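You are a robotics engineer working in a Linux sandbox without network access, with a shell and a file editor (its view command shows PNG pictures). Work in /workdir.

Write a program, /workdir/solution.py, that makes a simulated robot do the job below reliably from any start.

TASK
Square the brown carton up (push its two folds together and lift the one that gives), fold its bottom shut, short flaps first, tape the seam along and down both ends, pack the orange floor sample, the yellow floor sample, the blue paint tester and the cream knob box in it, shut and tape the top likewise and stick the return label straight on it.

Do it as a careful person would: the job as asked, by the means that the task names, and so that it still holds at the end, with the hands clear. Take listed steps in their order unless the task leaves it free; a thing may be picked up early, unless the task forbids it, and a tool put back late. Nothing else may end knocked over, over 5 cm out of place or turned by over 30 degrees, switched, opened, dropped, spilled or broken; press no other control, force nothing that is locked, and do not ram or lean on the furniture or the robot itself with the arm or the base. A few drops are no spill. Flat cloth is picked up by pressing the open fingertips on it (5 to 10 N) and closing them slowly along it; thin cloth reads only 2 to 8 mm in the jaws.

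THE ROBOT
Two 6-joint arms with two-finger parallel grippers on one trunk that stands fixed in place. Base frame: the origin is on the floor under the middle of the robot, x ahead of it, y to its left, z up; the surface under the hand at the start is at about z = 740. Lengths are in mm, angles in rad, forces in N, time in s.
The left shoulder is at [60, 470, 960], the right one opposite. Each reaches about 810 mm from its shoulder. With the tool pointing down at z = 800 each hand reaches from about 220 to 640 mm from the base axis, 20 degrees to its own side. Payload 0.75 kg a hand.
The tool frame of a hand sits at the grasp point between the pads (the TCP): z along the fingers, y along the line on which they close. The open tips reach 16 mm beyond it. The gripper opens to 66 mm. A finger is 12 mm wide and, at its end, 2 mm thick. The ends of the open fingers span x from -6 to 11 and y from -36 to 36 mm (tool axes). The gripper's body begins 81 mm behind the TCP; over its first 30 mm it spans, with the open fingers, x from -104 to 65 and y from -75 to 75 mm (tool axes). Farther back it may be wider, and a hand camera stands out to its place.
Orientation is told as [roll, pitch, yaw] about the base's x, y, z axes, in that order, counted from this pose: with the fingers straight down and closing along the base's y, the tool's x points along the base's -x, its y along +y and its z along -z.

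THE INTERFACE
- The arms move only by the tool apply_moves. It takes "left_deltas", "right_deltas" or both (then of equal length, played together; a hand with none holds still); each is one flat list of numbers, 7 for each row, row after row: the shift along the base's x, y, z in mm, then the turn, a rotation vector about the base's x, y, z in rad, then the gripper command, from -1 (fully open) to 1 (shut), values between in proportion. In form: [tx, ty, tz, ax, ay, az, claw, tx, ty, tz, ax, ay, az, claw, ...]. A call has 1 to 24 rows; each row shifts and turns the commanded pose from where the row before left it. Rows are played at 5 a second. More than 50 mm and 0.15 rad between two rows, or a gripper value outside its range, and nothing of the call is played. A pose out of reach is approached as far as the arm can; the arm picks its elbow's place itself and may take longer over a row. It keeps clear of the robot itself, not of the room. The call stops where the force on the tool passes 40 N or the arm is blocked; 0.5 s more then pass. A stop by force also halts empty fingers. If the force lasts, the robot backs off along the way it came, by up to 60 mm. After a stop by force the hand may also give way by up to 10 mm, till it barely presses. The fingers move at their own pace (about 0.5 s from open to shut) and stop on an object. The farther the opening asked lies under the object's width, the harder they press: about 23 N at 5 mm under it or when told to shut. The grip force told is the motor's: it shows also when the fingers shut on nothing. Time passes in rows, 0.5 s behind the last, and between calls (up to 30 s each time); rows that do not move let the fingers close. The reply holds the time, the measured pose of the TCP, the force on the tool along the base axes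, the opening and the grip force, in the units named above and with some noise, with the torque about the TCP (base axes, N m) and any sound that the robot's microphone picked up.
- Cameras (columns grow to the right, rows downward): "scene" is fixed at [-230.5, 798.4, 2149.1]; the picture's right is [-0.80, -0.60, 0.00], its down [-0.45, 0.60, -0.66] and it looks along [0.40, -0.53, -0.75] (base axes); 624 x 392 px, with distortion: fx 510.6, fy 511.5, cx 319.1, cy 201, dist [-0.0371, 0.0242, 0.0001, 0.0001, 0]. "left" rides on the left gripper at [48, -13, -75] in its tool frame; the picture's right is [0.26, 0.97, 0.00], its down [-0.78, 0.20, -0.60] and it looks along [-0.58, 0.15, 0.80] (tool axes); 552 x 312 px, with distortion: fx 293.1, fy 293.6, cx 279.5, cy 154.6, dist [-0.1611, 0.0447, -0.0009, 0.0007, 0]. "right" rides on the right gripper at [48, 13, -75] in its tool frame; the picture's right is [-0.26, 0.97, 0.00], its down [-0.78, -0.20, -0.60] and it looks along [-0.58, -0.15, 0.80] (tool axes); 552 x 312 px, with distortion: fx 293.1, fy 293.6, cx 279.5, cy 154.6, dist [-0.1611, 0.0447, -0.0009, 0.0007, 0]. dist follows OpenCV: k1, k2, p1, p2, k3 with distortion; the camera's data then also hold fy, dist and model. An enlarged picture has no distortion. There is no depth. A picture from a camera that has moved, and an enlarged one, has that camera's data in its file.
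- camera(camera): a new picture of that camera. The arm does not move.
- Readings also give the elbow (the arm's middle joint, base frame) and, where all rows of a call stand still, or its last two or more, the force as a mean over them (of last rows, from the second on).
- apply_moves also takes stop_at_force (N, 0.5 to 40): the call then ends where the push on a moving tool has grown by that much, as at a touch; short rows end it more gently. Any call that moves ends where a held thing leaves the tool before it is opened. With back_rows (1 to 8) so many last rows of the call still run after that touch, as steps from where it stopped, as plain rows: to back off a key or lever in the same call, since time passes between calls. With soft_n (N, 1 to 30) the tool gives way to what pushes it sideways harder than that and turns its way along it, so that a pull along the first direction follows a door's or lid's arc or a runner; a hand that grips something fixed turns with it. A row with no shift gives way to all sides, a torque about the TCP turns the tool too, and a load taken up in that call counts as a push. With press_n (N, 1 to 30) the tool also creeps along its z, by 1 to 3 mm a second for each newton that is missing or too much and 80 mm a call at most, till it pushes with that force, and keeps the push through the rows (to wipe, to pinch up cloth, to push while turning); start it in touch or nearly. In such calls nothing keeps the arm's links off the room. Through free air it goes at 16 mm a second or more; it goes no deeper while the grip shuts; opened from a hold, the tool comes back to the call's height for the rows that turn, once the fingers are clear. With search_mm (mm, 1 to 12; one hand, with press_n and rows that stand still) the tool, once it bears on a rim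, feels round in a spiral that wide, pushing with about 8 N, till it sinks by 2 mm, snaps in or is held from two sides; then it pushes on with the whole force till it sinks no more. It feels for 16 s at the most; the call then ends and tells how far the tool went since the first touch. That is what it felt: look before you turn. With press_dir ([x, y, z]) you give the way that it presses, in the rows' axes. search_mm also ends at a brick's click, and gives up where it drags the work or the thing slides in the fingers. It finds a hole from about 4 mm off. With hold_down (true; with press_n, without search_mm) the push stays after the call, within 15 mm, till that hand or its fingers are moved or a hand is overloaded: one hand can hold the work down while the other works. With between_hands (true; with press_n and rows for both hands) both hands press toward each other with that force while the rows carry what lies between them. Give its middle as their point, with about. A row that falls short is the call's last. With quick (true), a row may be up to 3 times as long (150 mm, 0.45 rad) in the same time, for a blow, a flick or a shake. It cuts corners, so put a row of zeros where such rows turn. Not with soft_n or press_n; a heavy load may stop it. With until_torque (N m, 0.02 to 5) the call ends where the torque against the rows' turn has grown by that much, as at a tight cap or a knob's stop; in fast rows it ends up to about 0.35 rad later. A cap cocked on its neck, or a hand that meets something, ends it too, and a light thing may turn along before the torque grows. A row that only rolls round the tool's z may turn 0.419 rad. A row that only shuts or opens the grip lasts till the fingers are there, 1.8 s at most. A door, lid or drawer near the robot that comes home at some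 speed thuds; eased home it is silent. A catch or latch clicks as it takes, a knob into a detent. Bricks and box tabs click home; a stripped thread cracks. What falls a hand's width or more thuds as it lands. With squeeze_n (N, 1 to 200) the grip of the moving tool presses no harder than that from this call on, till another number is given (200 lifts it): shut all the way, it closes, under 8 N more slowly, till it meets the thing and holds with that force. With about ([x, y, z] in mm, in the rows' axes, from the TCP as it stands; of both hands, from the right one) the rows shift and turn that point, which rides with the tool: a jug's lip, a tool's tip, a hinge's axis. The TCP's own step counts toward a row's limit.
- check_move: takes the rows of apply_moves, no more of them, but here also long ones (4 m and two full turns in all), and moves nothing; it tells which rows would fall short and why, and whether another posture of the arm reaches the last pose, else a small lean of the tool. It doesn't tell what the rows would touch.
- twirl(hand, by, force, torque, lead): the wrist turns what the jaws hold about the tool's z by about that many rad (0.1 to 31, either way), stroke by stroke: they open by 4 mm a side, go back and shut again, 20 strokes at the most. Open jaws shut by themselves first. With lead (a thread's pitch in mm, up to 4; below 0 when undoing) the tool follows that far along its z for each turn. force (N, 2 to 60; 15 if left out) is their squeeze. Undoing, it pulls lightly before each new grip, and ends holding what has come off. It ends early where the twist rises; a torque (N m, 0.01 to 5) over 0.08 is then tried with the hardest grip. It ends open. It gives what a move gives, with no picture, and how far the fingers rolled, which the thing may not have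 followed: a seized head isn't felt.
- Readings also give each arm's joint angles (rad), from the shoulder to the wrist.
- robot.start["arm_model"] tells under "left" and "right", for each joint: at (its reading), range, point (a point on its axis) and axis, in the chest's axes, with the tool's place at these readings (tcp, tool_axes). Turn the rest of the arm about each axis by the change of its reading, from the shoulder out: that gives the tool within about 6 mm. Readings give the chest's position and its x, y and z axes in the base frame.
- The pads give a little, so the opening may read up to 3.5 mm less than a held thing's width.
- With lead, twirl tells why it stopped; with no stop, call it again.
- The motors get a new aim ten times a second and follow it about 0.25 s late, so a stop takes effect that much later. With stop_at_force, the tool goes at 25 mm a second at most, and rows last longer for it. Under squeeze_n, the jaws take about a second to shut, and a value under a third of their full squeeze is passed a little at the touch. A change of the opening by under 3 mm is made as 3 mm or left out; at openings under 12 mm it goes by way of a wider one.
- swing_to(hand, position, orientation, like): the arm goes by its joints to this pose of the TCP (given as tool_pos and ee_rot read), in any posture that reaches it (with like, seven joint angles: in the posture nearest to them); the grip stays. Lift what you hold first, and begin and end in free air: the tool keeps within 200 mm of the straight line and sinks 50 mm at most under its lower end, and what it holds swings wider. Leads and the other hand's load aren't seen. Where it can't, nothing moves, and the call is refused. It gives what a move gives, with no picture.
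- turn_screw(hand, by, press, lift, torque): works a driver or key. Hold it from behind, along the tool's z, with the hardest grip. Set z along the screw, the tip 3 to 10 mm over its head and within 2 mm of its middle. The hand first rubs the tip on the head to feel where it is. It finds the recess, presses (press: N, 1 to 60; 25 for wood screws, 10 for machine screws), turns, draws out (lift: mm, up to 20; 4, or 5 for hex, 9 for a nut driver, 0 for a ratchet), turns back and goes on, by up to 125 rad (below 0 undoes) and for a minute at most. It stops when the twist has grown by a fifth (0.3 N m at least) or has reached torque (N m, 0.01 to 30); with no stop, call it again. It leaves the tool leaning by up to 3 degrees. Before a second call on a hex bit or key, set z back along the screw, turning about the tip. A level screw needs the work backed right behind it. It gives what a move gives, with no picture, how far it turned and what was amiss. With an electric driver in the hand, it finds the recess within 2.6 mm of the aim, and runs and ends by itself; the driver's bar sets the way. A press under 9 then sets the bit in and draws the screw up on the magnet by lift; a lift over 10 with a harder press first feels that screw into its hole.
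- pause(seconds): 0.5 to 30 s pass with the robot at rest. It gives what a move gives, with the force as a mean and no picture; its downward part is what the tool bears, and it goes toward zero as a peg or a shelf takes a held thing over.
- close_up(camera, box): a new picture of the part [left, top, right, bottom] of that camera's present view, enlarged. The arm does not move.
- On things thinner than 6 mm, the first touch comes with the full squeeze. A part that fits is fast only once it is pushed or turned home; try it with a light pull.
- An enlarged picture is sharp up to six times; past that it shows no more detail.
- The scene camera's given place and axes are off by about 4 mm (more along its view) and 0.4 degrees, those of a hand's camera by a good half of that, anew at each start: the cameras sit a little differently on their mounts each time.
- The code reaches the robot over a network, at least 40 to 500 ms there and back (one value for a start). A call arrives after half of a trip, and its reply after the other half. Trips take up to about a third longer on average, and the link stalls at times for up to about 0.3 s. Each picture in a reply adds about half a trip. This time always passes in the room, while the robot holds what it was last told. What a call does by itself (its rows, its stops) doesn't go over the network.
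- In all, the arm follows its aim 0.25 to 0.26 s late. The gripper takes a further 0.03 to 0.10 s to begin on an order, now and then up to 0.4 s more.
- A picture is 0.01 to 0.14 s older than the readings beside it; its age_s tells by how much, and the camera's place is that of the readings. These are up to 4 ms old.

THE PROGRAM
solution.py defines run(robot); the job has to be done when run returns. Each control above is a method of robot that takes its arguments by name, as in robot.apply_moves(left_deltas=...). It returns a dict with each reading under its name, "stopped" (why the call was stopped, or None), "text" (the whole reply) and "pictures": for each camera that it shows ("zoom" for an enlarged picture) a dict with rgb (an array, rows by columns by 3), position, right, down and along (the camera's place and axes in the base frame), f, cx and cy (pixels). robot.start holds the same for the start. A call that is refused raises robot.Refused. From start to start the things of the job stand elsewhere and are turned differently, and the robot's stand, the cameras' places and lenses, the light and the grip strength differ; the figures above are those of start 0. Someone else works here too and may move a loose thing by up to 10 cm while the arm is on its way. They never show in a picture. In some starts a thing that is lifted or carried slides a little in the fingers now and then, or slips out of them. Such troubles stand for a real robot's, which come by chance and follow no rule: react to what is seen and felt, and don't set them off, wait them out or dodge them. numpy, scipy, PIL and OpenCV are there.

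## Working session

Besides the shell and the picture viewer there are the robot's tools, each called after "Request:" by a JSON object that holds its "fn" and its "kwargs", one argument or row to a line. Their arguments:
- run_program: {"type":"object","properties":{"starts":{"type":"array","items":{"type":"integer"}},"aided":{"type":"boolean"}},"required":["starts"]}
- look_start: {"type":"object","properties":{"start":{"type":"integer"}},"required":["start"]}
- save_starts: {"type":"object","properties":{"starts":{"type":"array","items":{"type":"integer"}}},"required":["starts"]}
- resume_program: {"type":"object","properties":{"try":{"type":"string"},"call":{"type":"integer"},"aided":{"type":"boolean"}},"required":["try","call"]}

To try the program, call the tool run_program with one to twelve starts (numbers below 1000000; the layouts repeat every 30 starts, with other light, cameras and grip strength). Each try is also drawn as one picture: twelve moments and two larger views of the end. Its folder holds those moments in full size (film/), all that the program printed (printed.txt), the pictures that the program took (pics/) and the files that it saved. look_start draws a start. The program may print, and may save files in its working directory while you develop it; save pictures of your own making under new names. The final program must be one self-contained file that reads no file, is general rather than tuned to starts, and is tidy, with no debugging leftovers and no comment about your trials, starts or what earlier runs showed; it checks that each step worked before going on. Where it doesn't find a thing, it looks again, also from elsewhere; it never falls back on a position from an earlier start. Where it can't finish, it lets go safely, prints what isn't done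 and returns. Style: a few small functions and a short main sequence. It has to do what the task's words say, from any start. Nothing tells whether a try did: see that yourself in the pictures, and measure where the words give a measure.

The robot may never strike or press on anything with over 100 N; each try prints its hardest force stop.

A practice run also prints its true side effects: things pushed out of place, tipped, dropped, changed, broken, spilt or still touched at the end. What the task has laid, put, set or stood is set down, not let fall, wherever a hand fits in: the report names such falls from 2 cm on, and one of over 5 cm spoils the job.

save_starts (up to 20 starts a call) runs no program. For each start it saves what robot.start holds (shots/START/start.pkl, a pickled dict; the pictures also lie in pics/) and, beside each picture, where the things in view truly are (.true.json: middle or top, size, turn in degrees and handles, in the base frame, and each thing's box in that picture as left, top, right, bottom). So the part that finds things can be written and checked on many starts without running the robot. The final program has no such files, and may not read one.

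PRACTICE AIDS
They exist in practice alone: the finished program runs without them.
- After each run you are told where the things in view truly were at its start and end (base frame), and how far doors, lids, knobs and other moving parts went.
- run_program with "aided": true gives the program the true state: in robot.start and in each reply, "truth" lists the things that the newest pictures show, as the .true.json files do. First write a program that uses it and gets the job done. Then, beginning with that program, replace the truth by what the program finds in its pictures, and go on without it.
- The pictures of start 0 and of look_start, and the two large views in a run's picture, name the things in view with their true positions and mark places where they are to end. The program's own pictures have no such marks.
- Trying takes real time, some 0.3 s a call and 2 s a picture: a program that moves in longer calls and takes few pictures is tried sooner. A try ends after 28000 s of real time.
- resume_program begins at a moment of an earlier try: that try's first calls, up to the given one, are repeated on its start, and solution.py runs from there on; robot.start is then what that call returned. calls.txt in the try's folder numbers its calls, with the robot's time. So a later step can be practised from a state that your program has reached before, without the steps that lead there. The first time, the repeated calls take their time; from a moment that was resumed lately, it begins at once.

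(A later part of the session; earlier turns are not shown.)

```bash
cd /workdir; mkdir -p tmp; cat > tmp/mont.py <<'E'
import pickle, numpy as np, cv2, json
ims=[]
for s in range(30):
    d=pickle.load(open(f'shots/{s}/start.pkl','rb'))
    im=d['pictures']['scene']['rgb'][:,:,::-1].copy()
    cv2.putText(im,str(s),(10,30),0,1,(0,255,0),2)
    ims.append(im)
for k in range(0,30,6):
    g=np.vstack([np.hstack(ims[k+i*3:k+i*3+3]) for i in range(2)])
    cv2.imwrite(f'tmp/m{k}.png',g)
for s in range(30):
    T={}
    for c in ['scene','left','right']:
        for t in json.load(open(f'shots/{s}/pics/000_{c}.true.json'))['things']: T[t['name']]=t
    d=pickle.load(open(f'shots/{s}/start.pkl','rb'))
    print(s,'cam',d['pictures']['scene']['position'],'chest',d['chest position'], d['left_tool_pos'], d['right_tool_pos'])
    for n,t in T.items():
        if 'size' in t: print('   ',n,t.get('centre',t.get('top')),t['size'],t['yaw'],t.get('tilt'),t.get('foot_top_z'),t.get('handles',''))
E
python3 tmp/mont.py
```

```text
0 cam [-230.5  798.4 2149.1] chest [0.1, 0.1, 960.0] [331.3, 119.9, 1053.3] [351.6, -224.9, 1050.8]
    brown carton [374.0, -108.0, 742.0] [220.0, 101.0, 4.0] -79.0 0 [740.0, 743.0] 
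    orange floor sample [319.0, 172.0, 750.0] [100.0, 50.0, 20.0] -78.0 0 [740.0, 760.0] 
    brown carton inside [330.0, -116.0, 823.0] [208.0, 148.0] -79.0 None None 
    yellow floor sample [456.0, 93.0, 750.0] [120.0, 48.0, 20.0] 50.0 0 [740.0, 760.0] 
    blue paint tester [627.0, -150.0, 760.0] [54.0, 54.0, 41.0] -89.0 0 [740.0, 781.0] 
    cream knob box [635.0, 178.0, 759.0] [70.0, 45.0, 38.0] 91.0 0 [740.0, 778.0] 
    return label [678.0, -328.0, 815.0] [76.0, 114.0, 0.0] -93.0 0 [814.0, 816.0] 
    red tape gun [541.0, -489.0, 769.0] [307.0, 125.0, 58.0] -7.0 0 [740.0, 798.0] [[446.0, -495.0, 769.0]]
1 cam [ 167.5  935.9 1564. ] chest [-0.1, -0.1, 960.1] [330.0, 125.5, 989.6] [331.6, -118.9, 1031.4]
    brown carton [428.0, -30.0, 742.0] [220.0, 101.0, 4.0] -90.0 0 [740.0, 743.0] 
    orange floor sample [305.0, 145.0, 750.0] [100.0, 50.0, 20.0] 135.0 0 [740.0, 760.0] 
    brown carton inside [383.0, -30.0, 823.0] [208.0, 148.0] -90.0 None None 
    yellow floor sample [416.0, 175.0, 750.0] [120.0, 48.0, 20.0] -92.0 0 [740.0, 760.0] 
    blue paint tester [616.0, -33.0, 760.0] [54.0, 54.0, 41.0] -165.0 0 [740.0, 781.0] 
    cream knob box [618.0, 197.0, 759.0] [70.0, 45.0, 38.0] 0.0 0 [740.0, 778.0] 
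    return label [648.0, -300.0, 815.0] [76.0, 114.0, 0.0] -90.0 0 [814.0, 816.0] 
    red tape gun [452.0, -418.0, 769.0] [307.0, 125.0, 58.0] 5.0 0 [740.0, 798.0] [[360.0, -443.0, 769.0]]
2 cam [ 262.  -437.7 1595.4] chest [0.1, 0.2, 960.0] [354.7, 219.1, 995.9] [335.0, -107.4, 980.0]
    brown carton [422.0, 14.0, 742.0] [220.0, 101.0, 4.0] -82.0 0 [740.0, 743.0] 
    orange floor sample [432.0, 315.0, 750.0] [100.0, 50.0, 20.0] 76.0 0 [740.0, 760.0] 
    brown carton inside [377.0, 8.0, 823.0] [208.0, 148.0] -82.0 None None 
    yellow floor sample [643.0, 111.0, 750.0] [120.0, 48.0, 20.0] -83.0 0 [740.0, 760.0] 
    blue paint tester [643.0, 297.0, 760.0] [54.0, 54.0, 41.0] -45.0 0 [740.0, 781.0] 
    cream knob box [557.0, 213.0, 759.0] [70.0, 45.0, 38.0] -93.0 0 [740.0, 778.0] 
    return label [659.0, -178.0, 815.0] [76.0, 114.0, 0.0] -90.0 0 [814.0, 816.0] 
    red tape gun [493.0, -359.0, 769.0] [307.0, 125.0, 58.0] -1.0 0 [740.0, 798.0] [[399.0, -374.0, 769.0]]
3 cam [ 315.3  615.5 1460. ] chest [0.0, 0.1, 960.0] [341.8, 86.9, 1032.0] [362.8, -205.8, 1019.0]
    brown carton [469.0, -87.0, 742.0] [220.0, 101.0, 4.0] -67.0 0 [740.0, 743.0] 
    orange floor sample [403.0, 109.0, 750.0] [100.0, 50.0, 20.0] -27.0 0 [740.0, 760.0] 
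    brown carton inside [428.0, -104.0, 823.0] [208.0, 148.0] -67.0 None None 
    yellow floor sample [548.0, 209.0, 750.0] [120.0, 48.0, 20.0] -1.0 0 [740.0, 760.0] 
    blue paint tester [675.0, -162.0, 760.0] [54.0, 54.0, 41.0] 14.0 0 [740.0, 781.0] 
    cream knob box [613.0, 107.0, 759.0] [70.0, 45.0, 38.0] -115.0 0 [740.0, 778.0] 
    return label [725.0, -348.0, 815.0] [76.0, 114.0, 0.0] -83.0 0 [814.0, 816.0] 
    red tape gun [503.0, -452.0, 769.0] [307.0, 125.0, 58.0] 28.0 0 [740.0, 798.0] [[428.0, -511.0, 769.0]]
4 cam [-235.4 1235.7 1905.9] chest [-0.1, -0.0, 960.0] [392.1, 300.7, 1009.4] [349.4, -44.2, 996.4]
    brown carton [430.0, 92.0, 742.0] [220.0, 101.0, 4.0] -79.0 0 [740.0, 743.0] 
    orange floor sample [364.0, 264.0, 750.0] [100.0, 50.0, 20.0] 164.0 0 [740.0, 760.0] 
    brown carton inside [386.0, 84.0, 823.0] [208.0, 148.0] -79.0 None None 
    yellow floor sample [512.0, 346.0, 750.0] [120.0, 48.0, 20.0] 107.0 0 [740.0, 760.0] 
    blue paint tester [651.0, 128.0, 760.0] [54.0, 54.0, 41.0] -68.0 0 [740.0, 781.0] 
    cream knob box [634.0, 258.0, 759.0] [70.0, 45.0, 38.0] -137.0 0 [740.0, 778.0] 
    return label [718.0, -260.0, 815.0] [76.0, 114.0, 0.0] -86.0 0 [814.0, 816.0] 
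    red tape gun [431.0, -336.0, 769.0] [307.0, 125.0, 58.0] 8.0 0 [740.0, 798.0] [[341.0, -365.0, 769.0]]
5 cam [ 212.9  694.2 1459.5] chest [-0.0, -0.0, 960.0] [356.1, 217.6, 1063.7] [283.3, -54.0, 1068.9]
    brown carton [421.0, 27.0, 742.0] [220.0, 101.0, 4.0] -103.0 0 [740.0, 743.0] 
    orange floor sample [313.0, 295.0, 750.0] [100.0, 50.0, 20.0] -44.0 0 [740.0, 760.0] 
    brown carton inside [377.0, 37.0, 823.0] [208.0, 148.0] -103.0 None None 
    yellow floor sample [489.0, 276.0, 750.0] [120.0, 48.0, 20.0] 26.0 0 [740.0, 760.0] 
    blue paint tester [624.0, 254.0, 760.0] [54.0, 54.0, 41.0] 79.0 0 [740.0, 781.0] 
    cream knob box [645.0, 72.0, 759.0] [70.0, 45.0, 38.0] -26.0 0 [740.0, 778.0] 
    return label [618.0, -178.0, 815.0] [76.0, 114.0, 0.0] -104.0 0 [814.0, 816.0] 
6 cam [-569.6  818.3 1880.6] chest [0.0, 0.1, 959.9] [338.2, 100.6, 996.2] [232.9, -671.8, 1051.5]
    brown carton [445.0, -122.0, 742.0] [220.0, 101.0, 4.0] -93.0 0 [740.0, 743.0] 
    orange floor sample [324.0, 214.0, 750.0] [100.0, 50.0, 20.0] -110.0 0 [740.0, 760.0] 
    brown carton inside [401.0, -120.0, 823.0] [208.0, 148.0] -93.0 None None 
    yellow floor sample [434.0, 134.0, 750.0] [120.0, 48.0, 20.0] -94.0 0 [740.0, 760.0] 
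    blue paint tester [529.0, 230.0, 760.0] [54.0, 54.0, 41.0] 75.0 0 [740.0, 781.0] 
    cream knob box [634.0, -151.0, 759.0] [70.0, 45.0, 38.0] 39.0 0 [740.0, 778.0] 
    return label [695.0, -368.0, 815.0] [76.0, 114.0, 0.0] -97.0 0 [814.0, 816.0] 
    red tape gun [471.0, -503.0, 769.0] [307.0, 125.0, 58.0] 19.0 0 [740.0, 798.0] [[387.0, -550.0, 769.0]]
7 cam [  18.   425.7 1557.4] chest [0.1, 0.1, 959.9] [368.7, 195.8, 987.7] [334.9, -704.8, 982.5]
    brown carton [422.0, 41.0, 742.0] [220.0, 101.0, 4.0] -103.0 0 [740.0, 743.0] 
    orange floor sample [401.0, 266.0, 750.0] [100.0, 50.0, 20.0] 153.0 0 [740.0, 760.0] 
    brown carton inside [378.0, 51.0, 823.0] [208.0, 148.0] -103.0 None None 
    yellow floor sample [620.0, 181.0, 750.0] [120.0, 48.0, 20.0] 36.0 0 [740.0, 760.0] 
    cream knob box [611.0, -181.0, 759.0] [70.0, 45.0, 38.0] -8.0 0 [740.0, 778.0] 
    return label [697.0, -331.0, 815.0] [76.0, 114.0, 0.0] -89.0 0 [814.0, 816.0] 
    red tape gun [436.0, -469.0, 769.0] [307.0, 125.0, 58.0] 1.0 0 [740.0, 798.0] [[343.0, -488.0, 769.0]]
8 cam [ 228.1  471.1 1586.1] chest [-0.0, 0.0, 960.0] [284.2, 47.0, 1075.2] [371.5, -188.4, 1011.8]
    brown carton [389.0, -96.0, 742.0] [220.0, 101.0, 4.0] -91.0 0 [740.0, 743.0] 
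    orange floor sample [596.0, 168.0, 750.0] [100.0, 50.0, 20.0] -157.0 0 [740.0, 760.0] 
    brown carton inside [344.0, -95.0, 823.0] [208.0, 148.0] -91.0 None None 
    yellow floor sample [458.0, 96.0, 750.0] [120.0, 48.0, 20.0] -106.0 0 [740.0, 760.0] 
    blue paint tester [619.0, -120.0, 760.0] [54.0, 54.0, 41.0] -15.0 0 [740.0, 781.0] 
    cream knob box [597.0, 37.0, 759.0] [70.0, 45.0, 38.0] 54.0 0 [740.0, 778.0] 
    return label [664.0, -390.0, 815.0] [76.0, 114.0, 0.0] -90.0 0 [814.0, 816.0] 
    red tape gun [435.0, -489.0, 769.0] [307.0, 125.0, 58.0] 5.0 0 [740.0, 798.0] [[343.0, -514.0, 769.0]]
9 cam [ 247.1  779.  1406.6] chest [-0.0, 0.2, 959.9] [394.2, 312.7, 1071.9] [343.7, -78.7, 1004.3]
    brown carton [407.0, 27.0, 742.0] [220.0, 101.0, 4.0] -94.0 0 [740.0, 743.0] 
    orange floor sample [570.0, 204.0, 750.0] [100.0, 50.0, 20.0] -65.0 0 [740.0, 760.0] 
    brown carton inside [362.0, 30.0, 823.0] [208.0, 148.0] -94.0 None None 
    yellow floor sample [320.0, 301.0, 750.0] [120.0, 48.0, 20.0] -70.0 0 [740.0, 760.0] 
    blue paint tester [453.0, 229.0, 760.0] [54.0, 54.0, 41.0] -92.0 0 [740.0, 781.0] 
    cream knob box [475.0, 313.0, 759.0] [70.0, 45.0, 38.0] -174.0 0 [740.0, 778.0] 
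    return label [642.0, -227.0, 815.0] [76.0, 114.0, 0.0] -79.0 0 [814.0, 816.0] 
    red tape gun [426.0, -347.0, 769.0] [307.0, 125.0, 58.0] -1.0 0 [740.0, 798.0] [[332.0, -362.0, 769.0]]
10 cam [  64.1  348.7 1679.2] chest [0.1, -0.2, 959.9] [377.0, 178.8, 1011.9] [264.7, -639.6, 1062.7]
    brown carton [417.0, -7.0, 742.0] [220.0, 101.0, 4.0] -89.0 0 [740.0, 743.0] 
    orange floor sample [363.0, 224.0, 750.0] [100.0, 50.0, 20.0] 74.0 0 [740.0, 760.0] 
    brown carton inside [372.0, -8.0, 823.0] [208.0, 148.0] -89.0 None None 
    yellow floor sample [515.0, 245.0, 750.0] [120.0, 48.0, 20.0] 118.0 0 [740.0, 760.0] 
    blue paint tester [682.0, -153.0, 760.0] [54.0, 54.0, 41.0] 103.0 0 [740.0, 781.0] 
    cream knob box [650.0, 290.0, 759.0] [70.0, 45.0, 38.0] -74.0 0 [740.0, 778.0] 
    return label [710.0, -297.0, 815.0] [76.0, 114.0, 0.0] -85.0 0 [814.0, 816.0] 
    red tape gun [508.0, -455.0, 769.0] [307.0, 125.0, 58.0] 0.0 0 [740.0, 798.0] [[415.0, -473.0, 769.0]]
11 cam [ -71.3 -687.4 1623.4] chest [-0.1, 0.1, 960.2] [337.4, 103.1, 1034.4] [232.7, -672.3, 1063.3]
    brown carton [417.0, -47.0, 742.0] [220.0, 101.0, 4.0] -94.0 0 [740.0, 743.0] 
    orange floor sample [530.0, 137.0, 750.0] [100.0, 50.0, 20.0] -98.0 0 [740.0, 760.0] 
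    brown carton inside [373.0, -44.0, 823.0] [208.0, 148.0] -94.0 None None 
    yellow floor sample [417.0, 195.0, 750.0] [120.0, 48.0, 20.0] 90.0 0 [740.0, 760.0] 
    blue paint tester [596.0, -84.0, 760.0] [54.0, 54.0, 41.0] -59.0 0 [740.0, 781.0] 
    cream knob box [602.0, -221.0, 759.0] [70.0, 45.0, 38.0] -149.0 0 [740.0, 778.0] 
    return label [665.0, -362.0, 815.0] [76.0, 114.0, 0.0] -100.0 0 [814.0, 816.0] 
    red tape gun [436.0, -507.0, 769.0] [307.0, 125.0, 58.0] 6.0 0 [740.0, 798.0] [[345.0, -534.0, 769.0]]
12 cam [ 222.1  732.7 1544.5] chest [-0.0, 0.1, 960.1] [354.9, 220.3, 1070.7] [339.7, -94.3, 1025.6]
    brown carton [371.0, 54.0, 742.0] [220.0, 101.0, 4.0] -67.0 0 [740.0, 743.0] 
    orange floor sample [326.0, 259.0, 750.0] [100.0, 50.0, 20.0] -98.0 0 [740.0, 760.0] 
    brown carton inside [330.0, 37.0, 823.0] [208.0, 148.0] -67.0 None None 
    yellow floor sample [455.0, 279.0, 750.0] [120.0, 48.0, 20.0] -180.0 0 [740.0, 760.0] 
    blue paint tester [452.0, 381.0, 760.0] [54.0, 54.0, 41.0] 48.0 0 [740.0, 781.0] 
    cream knob box [591.0, 57.0, 759.0] [70.0, 45.0, 38.0] -119.0 0 [740.0, 778.0] 
    return label [648.0, -198.0, 815.0] [76.0, 114.0, 0.0] -83.0 0 [814.0, 816.0] 
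    red tape gun [424.0, -347.0, 769.0] [307.0, 125.0, 58.0] -13.0 0 [740.0, 798.0] [[329.0, -343.0, 769.0]]
13 cam [ 189.3  990.4 1676.5] chest [-0.1, -0.1, 959.9] [478.9, 305.8, 969.4] [348.3, -55.6, 1004.8]
    brown carton [428.0, 20.0, 742.0] [220.0, 101.0, 4.0] -90.0 0 [740.0, 743.0] 
    orange floor sample [639.0, 151.0, 750.0] [100.0, 50.0, 20.0] -146.0 0 [740.0, 760.0] 
    brown carton inside [383.0, 20.0, 823.0] [208.0, 148.0] -90.0 None None 
    yellow floor sample [430.0, 284.0, 750.0] [120.0, 48.0, 20.0] 90.0 0 [740.0, 760.0] 
    blue paint tester [337.0, 178.0, 760.0] [54.0, 54.0, 41.0] 120.0 0 [740.0, 781.0] 
    cream knob box [613.0, 246.0, 759.0] [70.0, 45.0, 38.0] -172.0 0 [740.0, 778.0] 
    return label [648.0, -250.0, 815.0] [76.0, 114.0, 0.0] -90.0 0 [814.0, 816.0] 
    red tape gun [452.0, -368.0, 769.0] [307.0, 125.0, 58.0] 5.0 0 [740.0, 798.0] [[360.0, -393.0, 769.0]]
14 cam [ 239.6 -503.7 1531.3] chest [0.1, -0.0, 960.1] [384.1, 242.1, 986.8] [285.9, -40.1, 1041.3]
    brown carton [478.0, 70.0, 742.0] [220.0, 101.0, 4.0] -90.0 0 [740.0, 743.0] 
    orange floor sample [380.0, 326.0, 750.0] [100.0, 50.0, 20.0] -67.0 0 [740.0, 760.0] 
    brown carton inside [433.0, 70.0, 823.0] [208.0, 148.0] -90.0 None None 
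    yellow floor sample [466.0, 275.0, 750.0] [120.0, 48.0, 20.0] -92.0 0 [740.0, 760.0] 
    blue paint tester [548.0, 285.0, 760.0] [54.0, 54.0, 41.0] -141.0 0 [740.0, 781.0] 
    cream knob box [728.0, 265.0, 759.0] [70.0, 45.0, 38.0] -72.0 0 [740.0, 778.0] 
    return label [698.0, -200.0, 815.0] [76.0, 114.0, 0.0] -90.0 0 [814.0, 816.0] 
15 cam [  -3.3  981.4 1550.8] chest [-0.0, 0.1, 960.2] [362.1, 208.6, 1057.1] [348.0, -54.9, 1023.0]
    brown carton [428.0, 20.0, 742.0] [220.0, 101.0, 4.0] -90.0 0 [740.0, 743.0] 
    orange floor sample [337.0, 238.0, 750.0] [100.0, 50.0, 20.0] -102.0 0 [740.0, 760.0] 
    brown carton inside [383.0, 20.0, 823.0] [208.0, 148.0] -90.0 None None 
    yellow floor sample [468.0, 214.0, 750.0] [120.0, 48.0, 20.0] -168.0 0 [740.0, 760.0] 
    blue paint tester [594.0, 300.0, 760.0] [54.0, 54.0, 41.0] 28.0 0 [740.0, 781.0] 
    cream knob box [617.0, 117.0, 759.0] [70.0, 45.0, 38.0] 81.0 0 [740.0, 778.0] 
    return label [648.0, -250.0, 815.0] [76.0, 114.0, 0.0] -90.0 0 [814.0, 816.0] 
    red tape gun [452.0, -368.0, 769.0] [307.0, 125.0, 58.0] 5.0 0 [740.0, 798.0] [[360.0, -393.0, 769.0]]
16 cam [ 116.9 1073.4 1584.7] chest [-0.2, 0.3, 959.9] [436.4, 272.1, 1015.9] [344.1, -78.7, 1034.8]
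    brown carton [439.0, 22.0, 742.0] [220.0, 101.0, 4.0] -82.0 0 [740.0, 743.0] 
    orange floor sample [312.0, 311.0, 750.0] [100.0, 50.0, 20.0] -156.0 0 [740.0, 760.0] 
    brown carton inside [395.0, 15.0, 823.0] [208.0, 148.0] -82.0 None None 
    yellow floor sample [501.0, 233.0, 750.0] [120.0, 48.0, 20.0] 20.0 0 [740.0, 760.0] 
    blue paint tester [474.0, 364.0, 760.0] [54.0, 54.0, 41.0] 98.0 0 [740.0, 781.0] 
    cream knob box [643.0, 165.0, 759.0] [70.0, 45.0, 38.0] 102.0 0 [740.0, 778.0] 
    return label [700.0, -206.0, 815.0] [76.0, 114.0, 0.0] -99.0 0 [814.0, 816.0] 
    red tape gun [438.0, -338.0, 769.0] [307.0, 125.0, 58.0] 17.0 0 [740.0, 798.0] [[353.0, -381.0, 769.0]]
17 cam [-992.4 1062.1 2207.3] chest [0.1, -0.1, 960.0] [375.4, 292.5, 1018.4] [277.4, -79.0, 1040.4]
    brown carton [366.0, 53.0, 742.0] [220.0, 101.0, 4.0] -77.0 0 [740.0, 743.0] 
    orange floor sample [329.0, 315.0, 750.0] [100.0, 50.0, 20.0] -72.0 0 [740.0, 760.0] 
    brown carton inside [323.0, 42.0, 823.0] [208.0, 148.0] -77.0 None None 
    yellow floor sample [472.0, 276.0, 750.0] [120.0, 48.0, 20.0] -114.0 0 [740.0, 760.0] 
    blue paint tester [608.0, 96.0, 760.0] [54.0, 54.0, 41.0] 142.0 0 [740.0, 781.0] 
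    cream knob box [577.0, 232.0, 759.0] [70.0, 45.0, 38.0] -31.0 0 [740.0, 778.0] 
    return label [667.0, -182.0, 815.0] [76.0, 114.0, 0.0] -90.0 0 [814.0, 816.0] 
    red tape gun [435.0, -264.0, 769.0] [307.0, 125.0, 58.0] -3.0 0 [740.0, 798.0] [[340.0, -277.0, 769.0]]
18 cam [ 218.  -678.7 1566.4] chest [0.0, 0.1, 960.0] [329.2, 128.6, 1031.1] [315.1, -159.5, 1074.5]
    brown carton [428.0, -94.0, 742.0] [220.0, 101.0, 4.0] -88.0 0 [740.0, 743.0] 
    orange floor sample [355.0, 105.0, 750.0] [100.0, 50.0, 20.0] -15.0 0 [740.0, 760.0] 
    brown carton inside [383.0, -95.0, 823.0] [208.0, 148.0] -88.0 None None 
    yellow floor sample [450.0, 299.0, 750.0] [120.0, 48.0, 20.0] -152.0 0 [740.0, 760.0] 
    blue paint tester [480.0, 107.0, 760.0] [54.0, 54.0, 41.0] -158.0 0 [740.0, 781.0] 
    cream knob box [639.0, -169.0, 759.0] [70.0, 45.0, 38.0] -148.0 0 [740.0, 778.0] 
    return label [652.0, -380.0, 815.0] [76.0, 114.0, 0.0] -89.0 0 [814.0, 816.0] 
19 cam [ 102.7  575.8 1596.1] chest [-0.2, 0.1, 960.1] [345.5, 235.2, 1046.0] [279.5, -68.4, 948.8]
    brown carton [346.0, 22.0, 742.0] [220.0, 101.0, 4.0] -85.0 0 [740.0, 743.0] 
    orange floor sample [326.0, 193.0, 750.0] [100.0, 50.0, 20.0] 21.0 0 [740.0, 760.0] 
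    brown carton inside [301.0, 18.0, 823.0] [208.0, 148.0] -85.0 None None 
    yellow floor sample [454.0, 234.0, 750.0] [120.0, 48.0, 20.0] 96.0 0 [740.0, 760.0] 
    blue paint tester [571.0, 178.0, 760.0] [54.0, 54.0, 41.0] 1.0 0 [740.0, 781.0] 
    cream knob box [585.0, 291.0, 759.0] [70.0, 45.0, 38.0] -52.0 0 [740.0, 778.0] 
    return label [680.0, -251.0, 815.0] [76.0, 114.0, 0.0] -95.0 0 [814.0, 816.0] 
    red tape gun [430.0, -321.0, 769.0] [307.0, 125.0, 58.0] 5.0 0 [740.0, 798.0] [[338.0, -346.0, 769.0]]
20 cam [  20.9 1069.1 1533.9] chest [0.2, 0.0, 959.9] [367.8, 327.6, 1014.3] [285.3, -41.1, 1053.0]
    brown carton [428.0, 70.0, 742.0] [220.0, 101.0, 4.0] -90.0 0 [740.0, 743.0] 
    orange floor sample [304.0, 298.0, 750.0] [100.0, 50.0, 20.0] 29.0 0 [740.0, 760.0] 
    brown carton inside [383.0, 70.0, 823.0] [208.0, 148.0] -90.0 None None 
    yellow floor sample [416.0, 275.0, 750.0] [120.0, 48.0, 20.0] -92.0 0 [740.0, 760.0] 
    blue paint tester [637.0, 248.0, 760.0] [54.0, 54.0, 41.0] 18.0 0 [740.0, 781.0] 
    cream knob box [484.0, 366.0, 759.0] [70.0, 45.0, 38.0] -83.0 0 [740.0, 778.0] 
    return label [648.0, -200.0, 815.0] [76.0, 114.0, 0.0] -90.0 0 [814.0, 816.0] 
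    red tape gun [452.0, -318.0, 769.0] [307.0, 125.0, 58.0] 5.0 0 [740.0, 798.0] [[360.0, -343.0, 769.0]]
21 cam [ 247.6  914.4 1142.1] chest [-0.0, 0.2, 959.9] [466.3, 378.4, 1022.3] [337.5, -102.5, 992.0]
    brown carton [400.0, 49.0, 742.0] [220.0, 101.0, 4.0] -96.0 0 [740.0, 743.0] 
    orange floor sample [315.0, 316.0, 750.0] [100.0, 50.0, 20.0] 109.0 0 [740.0, 760.0] 
    brown carton inside [355.0, 54.0, 823.0] [208.0, 148.0] -96.0 None None 
    yellow floor sample [450.0, 297.0, 750.0] [120.0, 48.0, 20.0] 140.0 0 [740.0, 760.0] 
    blue paint tester [624.0, 299.0, 760.0] [54.0, 54.0, 41.0] 156.0 0 [740.0, 781.0] 
    cream knob box [599.0, 32.0, 759.0] [70.0, 45.0, 38.0] 176.0 0 [740.0, 778.0] 
    return label [680.0, -283.0, 815.0] [76.0, 114.0, 0.0] -66.0 0 [814.0, 816.0] 
    red tape gun [425.0, -388.0, 769.0] [307.0, 125.0, 58.0] 6.0 0 [740.0, 798.0] [[334.0, -415.0, 769.0]]
22 cam [ 329.3  478.2 1671.6] chest [0.0, 0.2, 959.9] [360.9, 209.4, 973.9] [327.4, -131.4, 1050.6]
    brown carton [452.0, -29.0, 742.0] [220.0, 101.0, 4.0] -81.0 0 [740.0, 743.0] 
    orange floor sample [343.0, 240.0, 750.0] [100.0, 50.0, 20.0] -112.0 0 [740.0, 760.0] 
    brown carton inside [408.0, -37.0, 823.0] [208.0, 148.0] -81.0 None None 
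    yellow floor sample [473.0, 229.0, 750.0] [120.0, 48.0, 20.0] 169.0 0 [740.0, 760.0] 
    blue paint tester [420.0, 139.0, 760.0] [54.0, 54.0, 41.0] 180.0 0 [740.0, 781.0] 
    cream knob box [620.0, 180.0, 759.0] [70.0, 45.0, 38.0] 30.0 0 [740.0, 778.0] 
    return label [746.0, -324.0, 815.0] [76.0, 114.0, 0.0] -74.0 0 [814.0, 816.0] 
    red tape gun [492.0, -382.0, 769.0] [307.0, 125.0, 58.0] 23.0 0 [740.0, 798.0] [[413.0, -435.0, 769.0]]
23 cam [-132.5 1083.  1586. ] chest [0.1, -0.3, 960.0] [383.4, 345.9, 1037.5] [351.4, -19.7, 979.0]
    brown carton [435.0, 73.0, 742.0] [220.0, 101.0, 4.0] -92.0 0 [740.0, 743.0] 
    orange floor sample [357.0, 414.0, 750.0] [100.0, 50.0, 20.0] -80.0 0 [740.0, 760.0] 
    brown carton inside [390.0, 75.0, 823.0] [208.0, 148.0] -92.0 None None 
    yellow floor sample [640.0, 201.0, 750.0] [120.0, 48.0, 20.0] -79.0 0 [740.0, 760.0] 
    blue paint tester [320.0, 249.0, 760.0] [54.0, 54.0, 41.0] 48.0 0 [740.0, 781.0] 
    cream knob box [614.0, 321.0, 759.0] [70.0, 45.0, 38.0] 30.0 0 [740.0, 778.0] 
    return label [665.0, -200.0, 815.0] [76.0, 114.0, 0.0] -78.0 0 [814.0, 816.0] 
    red tape gun [430.0, -359.0, 769.0] [307.0, 125.0, 58.0] 9.0 0 [740.0, 798.0] [[340.0, -391.0, 769.0]]
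24 cam [ 220.6  808.8 1389.9] chest [0.2, -0.0, 959.8] [342.5, 301.4, 1040.1] [348.3, -50.8, 995.9]
    brown carton [478.0, 70.0, 742.0] [220.0, 101.0, 4.0] -90.0 0 [740.0, 743.0] 
    orange floor sample [376.0, 286.0, 750.0] [100.0, 50.0, 20.0] -87.0 0 [740.0, 760.0] 
    brown carton inside [433.0, 70.0, 823.0] [208.0, 148.0] -90.0 None None 
    yellow floor sample [514.0, 374.0, 750.0] [120.0, 48.0, 20.0] -140.0 0 [740.0, 760.0] 
    blue paint tester [533.0, 252.0, 760.0] [54.0, 54.0, 41.0] -45.0 0 [740.0, 781.0] 
    cream knob box [698.0, 217.0, 759.0] [70.0, 45.0, 38.0] 130.0 0 [740.0, 778.0] 
    return label [698.0, -200.0, 815.0] [76.0, 114.0, 0.0] -90.0 0 [814.0, 816.0] 
    red tape gun [502.0, -318.0, 769.0] [307.0, 125.0, 58.0] 5.0 0 [740.0, 798.0] [[410.0, -343.0, 769.0]]
25 cam [ 307.6  789.5 1368.7] chest [0.0, -0.2, 960.1] [387.7, 343.0, 1067.1] [287.0, -30.2, 1067.8]
    brown carton [428.0, 70.0, 742.0] [220.0, 101.0, 4.0] -90.0 0 [740.0, 743.0] 
    orange floor sample [296.0, 263.0, 750.0] [100.0, 50.0, 20.0] 121.0 0 [740.0, 760.0] 
    brown carton inside [383.0, 70.0, 823.0] [208.0, 148.0] -90.0 None None 
    yellow floor sample [470.0, 289.0, 750.0] [120.0, 48.0, 20.0] -96.0 0 [740.0, 760.0] 
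    blue paint tester [562.0, 331.0, 760.0] [54.0, 54.0, 41.0] -90.0 0 [740.0, 781.0] 
    cream knob box [616.0, 234.0, 759.0] [70.0, 45.0, 38.0] 106.0 0 [740.0, 778.0] 
    return label [648.0, -200.0, 815.0] [76.0, 114.0, 0.0] -90.0 0 [814.0, 816.0] 
26 cam [ 319.9  781.1 1443. ] chest [-0.0, -0.2, 960.1] [462.1, 275.4, 973.7] [348.0, -56.3, 1028.2]
    brown carton [398.0, 4.0, 742.0] [220.0, 101.0, 4.0] -76.0 0 [740.0, 743.0] 
    orange floor sample [325.0, 196.0, 750.0] [100.0, 50.0, 20.0] -24.0 0 [740.0, 760.0] 
    brown carton inside [355.0, -7.0, 823.0] [208.0, 148.0] -76.0 None None 
    yellow floor sample [510.0, 255.0, 750.0] [120.0, 48.0, 20.0] -129.0 0 [740.0, 760.0] 
    blue paint tester [353.0, 337.0, 760.0] [54.0, 54.0, 41.0] -11.0 0 [740.0, 781.0] 
    cream knob box [664.0, 241.0, 759.0] [70.0, 45.0, 38.0] -152.0 0 [740.0, 778.0] 
    return label [676.0, -276.0, 815.0] [76.0, 114.0, 0.0] -86.0 0 [814.0, 816.0] 
    red tape gun [453.0, -332.0, 769.0] [307.0, 125.0, 58.0] 20.0 0 [740.0, 798.0] [[371.0, -380.0, 769.0]]
27 cam [ 194.9  688.9 1344.3] chest [-0.0, 0.1, 959.9] [314.8, 160.2, 1030.2] [331.5, -119.7, 1030.8]
    brown carton [391.0, 2.0, 742.0] [220.0, 101.0, 4.0] -1.0 0 [740.0, 743.0] 
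    orange floor sample [325.0, 256.0, 750.0] [100.0, 50.0, 20.0] -179.0 0 [740.0, 760.0] 
    brown carton inside [390.0, -43.0, 823.0] [208.0, 148.0] -1.0 None None 
    yellow floor sample [623.0, 254.0, 750.0] [120.0, 48.0, 20.0] 110.0 0 [740.0, 760.0] 
    blue paint tester [450.0, 260.0, 760.0] [54.0, 54.0, 41.0] 142.0 0 [740.0, 781.0] 
    cream knob box [539.0, 231.0, 759.0] [70.0, 45.0, 38.0] -93.0 0 [740.0, 778.0] 
    return label [541.0, -214.0, 815.0] [76.0, 114.0, 0.0] -88.0 0 [814.0, 816.0] 
    label feeder [567.0, -213.0, 777.0] [120.0, 118.0, 75.0] -88.0 0 [740.0, 815.0] 
28 cam [ 150.6 1021.1 1563. ] chest [-0.0, -0.1, 960.2] [367.6, 198.7, 995.2] [338.4, -99.4, 1024.4]
    brown carton [428.0, 20.0, 742.0] [220.0, 101.0, 4.0] -90.0 0 [740.0, 743.0] 
    orange floor sample [308.0, 272.0, 750.0] [100.0, 50.0, 20.0] -69.0 0 [740.0, 760.0] 
    brown carton inside [383.0, 20.0, 823.0] [208.0, 148.0] -90.0 None None 
    yellow floor sample [416.0, 225.0, 750.0] [120.0, 48.0, 20.0] -92.0 0 [740.0, 760.0] 
    blue paint tester [604.0, 163.0, 760.0] [54.0, 54.0, 41.0] -48.0 0 [740.0, 781.0] 
    cream knob box [634.0, 255.0, 759.0] [70.0, 45.0, 38.0] 144.0 0 [740.0, 778.0] 
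    return label [648.0, -250.0, 815.0] [76.0, 114.0, 0.0] -90.0 0 [814.0, 816.0] 
    red tape gun [452.0, -368.0, 769.0] [307.0, 125.0, 58.0] 5.0 0 [740.0, 798.0] [[360.0, -393.0, 769.0]]
29 cam [ 112.7 1067.  1600.6] chest [-0.1, -0.1, 959.9] [458.9, 322.5, 1010.3] [283.0, -53.4, 1028.6]
    brown carton [412.0, 15.0, 742.0] [220.0, 101.0, 4.0] -88.0 0 [740.0, 743.0] 
    orange floor sample [372.0, 204.0, 750.0] [100.0, 50.0, 20.0] -169.0 0 [740.0, 760.0] 
    brown carton inside [368.0, 13.0, 823.0] [208.0, 148.0] -88.0 None None 
    yellow floor sample [479.0, 315.0, 750.0] [120.0, 48.0, 20.0] 40.0 0 [740.0, 760.0] 
    blue paint tester [630.0, 311.0, 760.0] [54.0, 54.0, 41.0] 60.0 0 [740.0, 781.0] 
    cream knob box [644.0, 219.0, 759.0] [70.0, 45.0, 38.0] -44.0 0 [740.0, 778.0] 
    return label [728.0, -267.0, 815.0] [76.0, 114.0, 0.0] -89.0 0 [814.0, 816.0] 
```

View /workdir/tmp/m0.png

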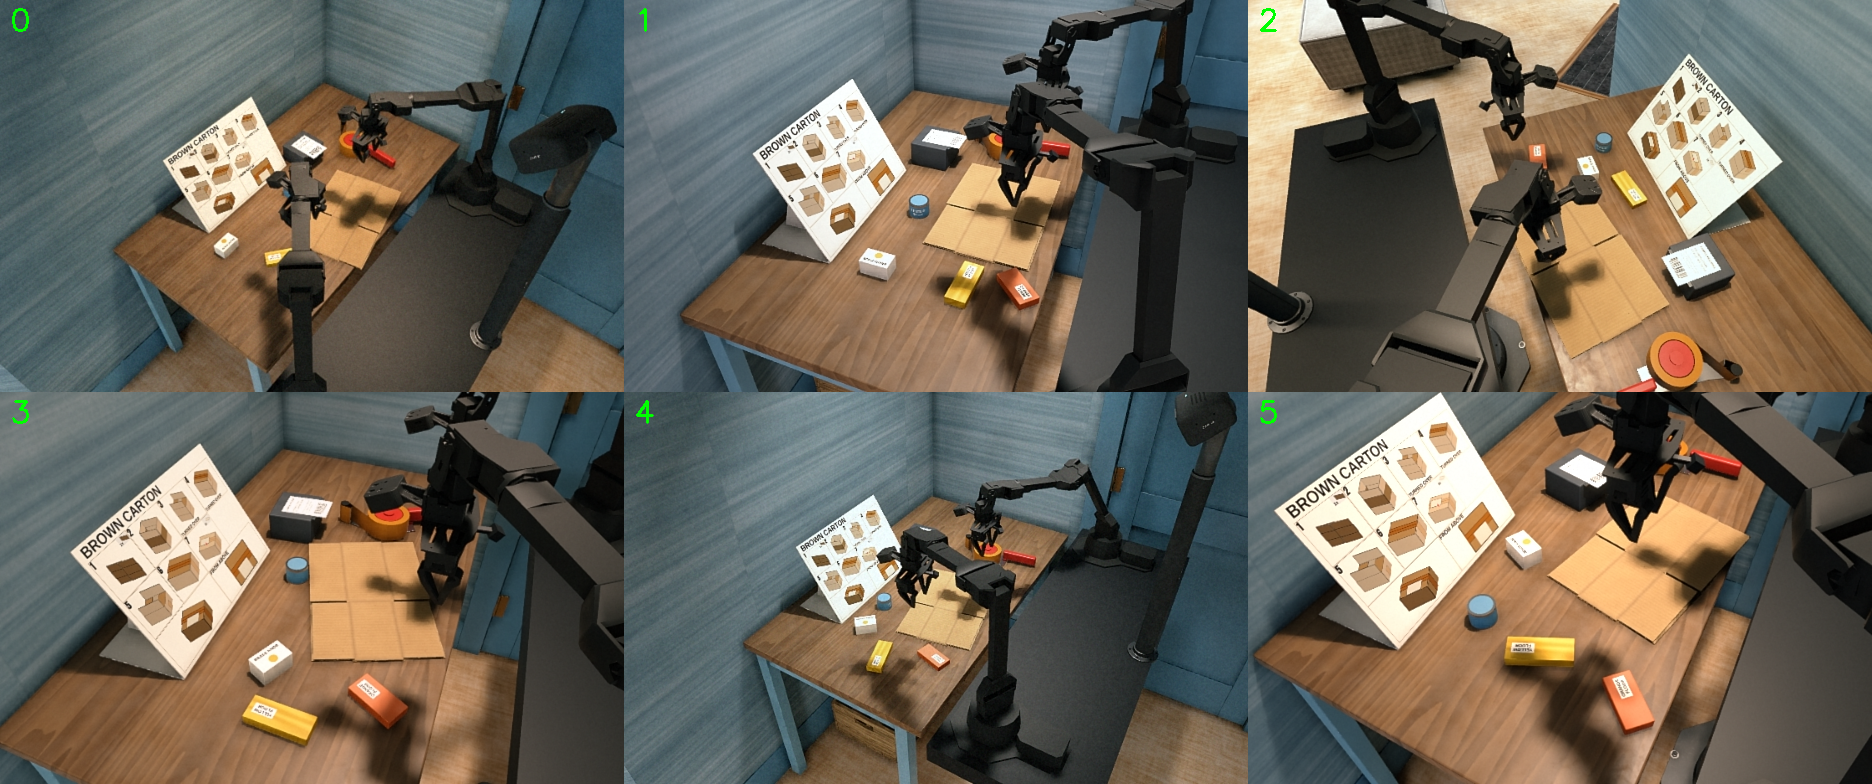

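View /workdir/tmp/m24.png

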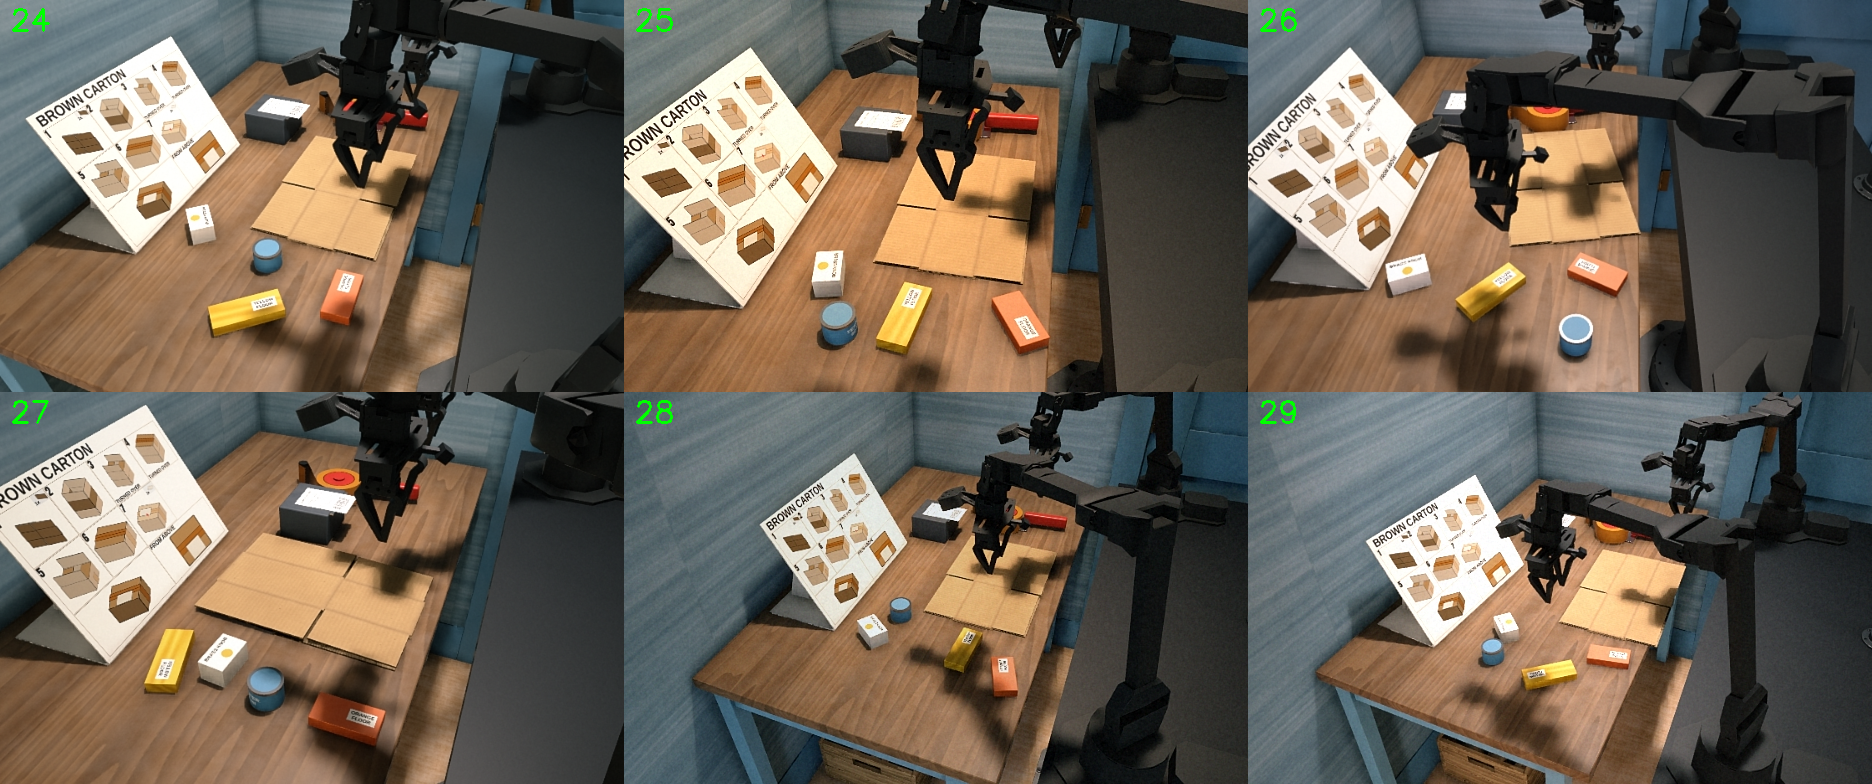

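```bash
cd /workdir; cat > solution.py <<'E'
import numpy as np, cv2
def run(robot):
    print([m for m in dir(robot) if not m.startswith('_')])
    r=robot.close_up(camera='scene', box=[0,10,150,160])
    r=robot.close_up(camera='scene', box=[130,0,290,150])
    r=robot.close_up(camera='scene', box=[0,130,160,300])
    r=robot.close_up(camera='scene', box=[120,90,290,260])
    print(r['text'])
    print({k:(v if k!='rgb' else v.shape) for k,v in r['pictures']['zoom'].items()})
    r=robot.apply_moves(left_deltas=[0,45,0,0,0,0,-1]*6,right_deltas=[0,-45,0,0,0,0,-1]*6)
    print(r['text']); print(r.keys()); print(r['pictures'].keys())
    print(r.get('truth'))
    r=robot.camera(camera='scene')
    print(r['text'])
E
```

```text
(no output)
```

Request:
{"fn": "run_program", "kwargs": {
  "starts": [5],
  "aided": true
}}

```text
start 5: the program ran to its end; ended at 3 s after 6 calls; force stops 0; side effects: none; picture: runs/003_start5/film.png
truly, at the start (base frame, mm): brown carton middle [421.0, 27.0, 742.0], turned -103.0 degrees; orange floor sample middle [313.0, 295.0, 750.0], turned -44.0 degrees; brown carton inside top [377.0, 37.0, 823.0], turned -103.0 degrees; yellow floor sample middle [489.0, 276.0, 750.0], turned 26.0 degrees; blue paint tester middle [624.0, 254.0, 760.0], turned 79.0 degrees; cream knob box middle [645.0, 72.0, 759.0], turned -26.0 degrees; return label middle [618.0, -178.0, 815.0], turned -104.0 degrees; brown carton back bottom flap middle [296.0, -108.0, 751.0], turned to 0.0 degrees (shut 90.0, open 0.0); brown carton back wall middle [385.0, -129.0, 751.0], turned to 178.0 degrees (shut 90.0, open 0.0); brown carton front bottom flap middle [332.0, 48.0, 742.0], turned to 0.0 degrees (shut 90.0, open 0.0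); brown carton left bottom flap middle [342.0, 76.0, 748.0], turned to 0.0 degrees (shut 90.0, open 0.0); brown carton left wall middle [428.0, 56.0, 748.0], turned to 2.0 degrees (shut 90.0, open 0.0); brown carton back top flap middle [474.0, -149.0, 751.0], turned to 0.0 degrees (shut 90.0, open 0.0); brown carton left top flap middle [513.0, 37.0, 748.0], turned to 0.0 degrees (shut 90.0, open 0.0); brown carton front top flap middle [510.0, 6.0, 742.0], turned to 0.0 degrees (shut 90.0, open 0.0)
truly, at the end (base frame, mm): brown carton middle [421.0, 27.0, 742.0], turned -103.0 degrees; orange floor sample middle [313.0, 295.0, 750.0], turned -44.0 degrees; brown carton inside top [377.0, 37.0, 823.0], turned -103.0 degrees; yellow floor sample middle [489.0, 276.0, 750.0], turned 26.0 degrees; blue paint tester middle [624.0, 254.0, 760.0], turned 79.0 degrees; cream knob box middle [645.0, 72.0, 759.0], turned -26.0 degrees; return label middle [618.0, -178.0, 815.0], turned -104.0 degrees; brown carton right bottom flap middle [293.0, -138.0, 745.0], turned to -0.0 degrees (shut 90.0, open 0.0); red tape gun middle [468.0, -406.0, 769.0], turned 0.0 degrees; brown carton right wall middle [378.0, -158.0, 745.0], turned to 2.0 degrees (shut 90.0, open 0.0); brown carton back bottom flap middle [296.0, -108.0, 751.0], turned to 0.0 degrees (shut 90.0, open 0.0); brown carton back wall middle [385.0, -129.0, 751.0], turned to 178.0 degrees (shut 90.0, open 0.0); brown carton right top flap middle [463.0, -178.0, 745.0], turned to -0.0 degrees (shut 90.0, open 0.0); brown carton back top flap middle [474.0, -149.0, 751.0], turned to 0.0 degrees (shut 90.0, open 0.0)
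truly, parts that move: brown carton back bottom flap turns from 90 (shut) to 0 (open) degrees: 0 at the start, 0 to 0 on the way, 0 at the end; brown carton back wall turns from 90 (shut) to 0 (open) degrees: 178 at the start, 178 to 178 on the way, 178 at the end; brown carton front bottom flap turns from 90 (shut) to 0 (open) degrees: 0 at the start, 0 to 0 on the way, 0 at the end; brown carton left bottom flap turns from 90 (shut) to 0 (open) degrees: 0 at the start, 0 to 0 on the way, 0 at the end; brown carton left wall turns from 90 (shut) to 0 (open) degrees: 2 at the start, 2 to 2 on the way, 2 at the end; brown carton back top flap turns from 90 (shut) to 0 (open) degrees: 0 at the start, 0 to 0 on the way, 0 at the end; brown carton left top flap turns from 90 (shut) to 0 (open) degrees: 0 at the start, 0 to 0 on the way, 0 at the end; brown carton front top flap turns from 90 (shut) to 0 (open) degrees: 0 at the start, 0 to 0 on the way, 0 at the end
the tool's z of: [2.967, -2.967]
right joints allow a turn about the tool's z of: [2.443, -3.491]
chest position: [-0.0, -0.0, 960.0]
chest axes: [[1.0, 0.0, 0.0], [0.0, 1.0, 0.0], [0.0, 0.0, 1.0]]
dict_keys(['stopped', 'text', 'time_s', 'left_tool_pos', 'left_ee_rot', 'left_force', 'left_torque', 'left_gripper_width', 'left_grip_force', 'left_joint angles', 'left_elbow', 'right_tool_pos', 'right_ee_rot', 'right_force', 'right_torque', 'right_gripper_width', 'right_grip_force', 'right_joint angles', 'right_elbow', "left joints allow a turn about the tool's z of", "right joints allow a turn about the tool's z of", 'chest position', 'chest axes', 'truth', 'pictures'])
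dict_keys([])
[{'name': 'brown carton', 'centre': [421.0, 27.0, 742.0], 'size': [220.0, 101.0, 4.0], 'yaw': -103.0, 'tilt': 0, 'foot_top_z': [740.0, 743.0]}, {'name': 'orange floor sample', 'centre': [313.0, 295.0, 750.0], 'size': [100.0, 50.0, 20.0], 'yaw': -44.0, 'tilt': 0, 'foot_top_z': [740.0, 760.0]}, {'name': 'brown carton inside', 'top': [377.0, 37.0, 823.0], 'size': [208.0, 148.0], 'yaw': -103.0}, {'name': 'yellow floor sample', 'centre': [489.0, 276.0, 750.0], 'size': [120.0, 48.0, 20.0], 'yaw': 26.0, 'tilt': 0, 'foot_top_z': [740.0, 760.0]}, {'name': 'blue paint tester', 'centre': [624.0, 254.0, 760.0], 'size': [54.0, 54.0, 41.0], 'yaw': 79.0, 'tilt': 0, 'foot_top_z': [740.0, 781.0]}, {'name': 'cream knob box', 'centre': [645.0, 72.0, 759.0], 'size': [70.0, 45.0, 38.0], 'yaw': -26.0, 'tilt': 0, 'foot_top_z': [740.0, 778.0]}, {'name': 'return label', 'centre': [618.0, -178.0, 815.0], 'size': [76.0, 114.0, 0.0], 'yaw': -104.0, 'tilt': 0, 'foot_top_z': [814.0, 816.0]}, {'name': 'red tape gun', 'centre': [468.0, -406.0, 769.0], 'size': [307.0, 125.0, 58.0], 'yaw': 0.0, 'tilt': 0, 'foot_top_z': [740.0, 798.0], 'handles': [[374.0, -423.0, 769.0]]}, {'name': 'brown carton back bottom flap', 'centre': [296.0, -108.0, 751.0], 'handles': [[256.0, -136.0, 751.0]], 'moves': 'turns', 'axis': [-0.22, -0.97, 0.0], 'pivot': [335.0, -117.0, 751.0], 'now': 0.0, 'shut_open': [90.0, 0.0]}, {'name': 'brown carton back wall', 'centre': [385.0, -129.0, 751.0], 'moves': 'turns', 'axis': [-0.97, 0.22, 0.0], 'pivot': [360.0, -236.0, 749.0], 'now': 178.0, 'shut_open': [90.0, 0.0]}, {'name': 'brown carton back top flap', 'centre': [474.0, -149.0, 751.0], 'handles': [[505.0, -157.0, 751.0]], 'moves': 'turns', 'axis': [0.22, 0.97, 0.0], 'pivot': [434.0, -140.0, 751.0], 'now': 0.0, 'shut_open':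 [90.0, 0.0]}]
taken
```

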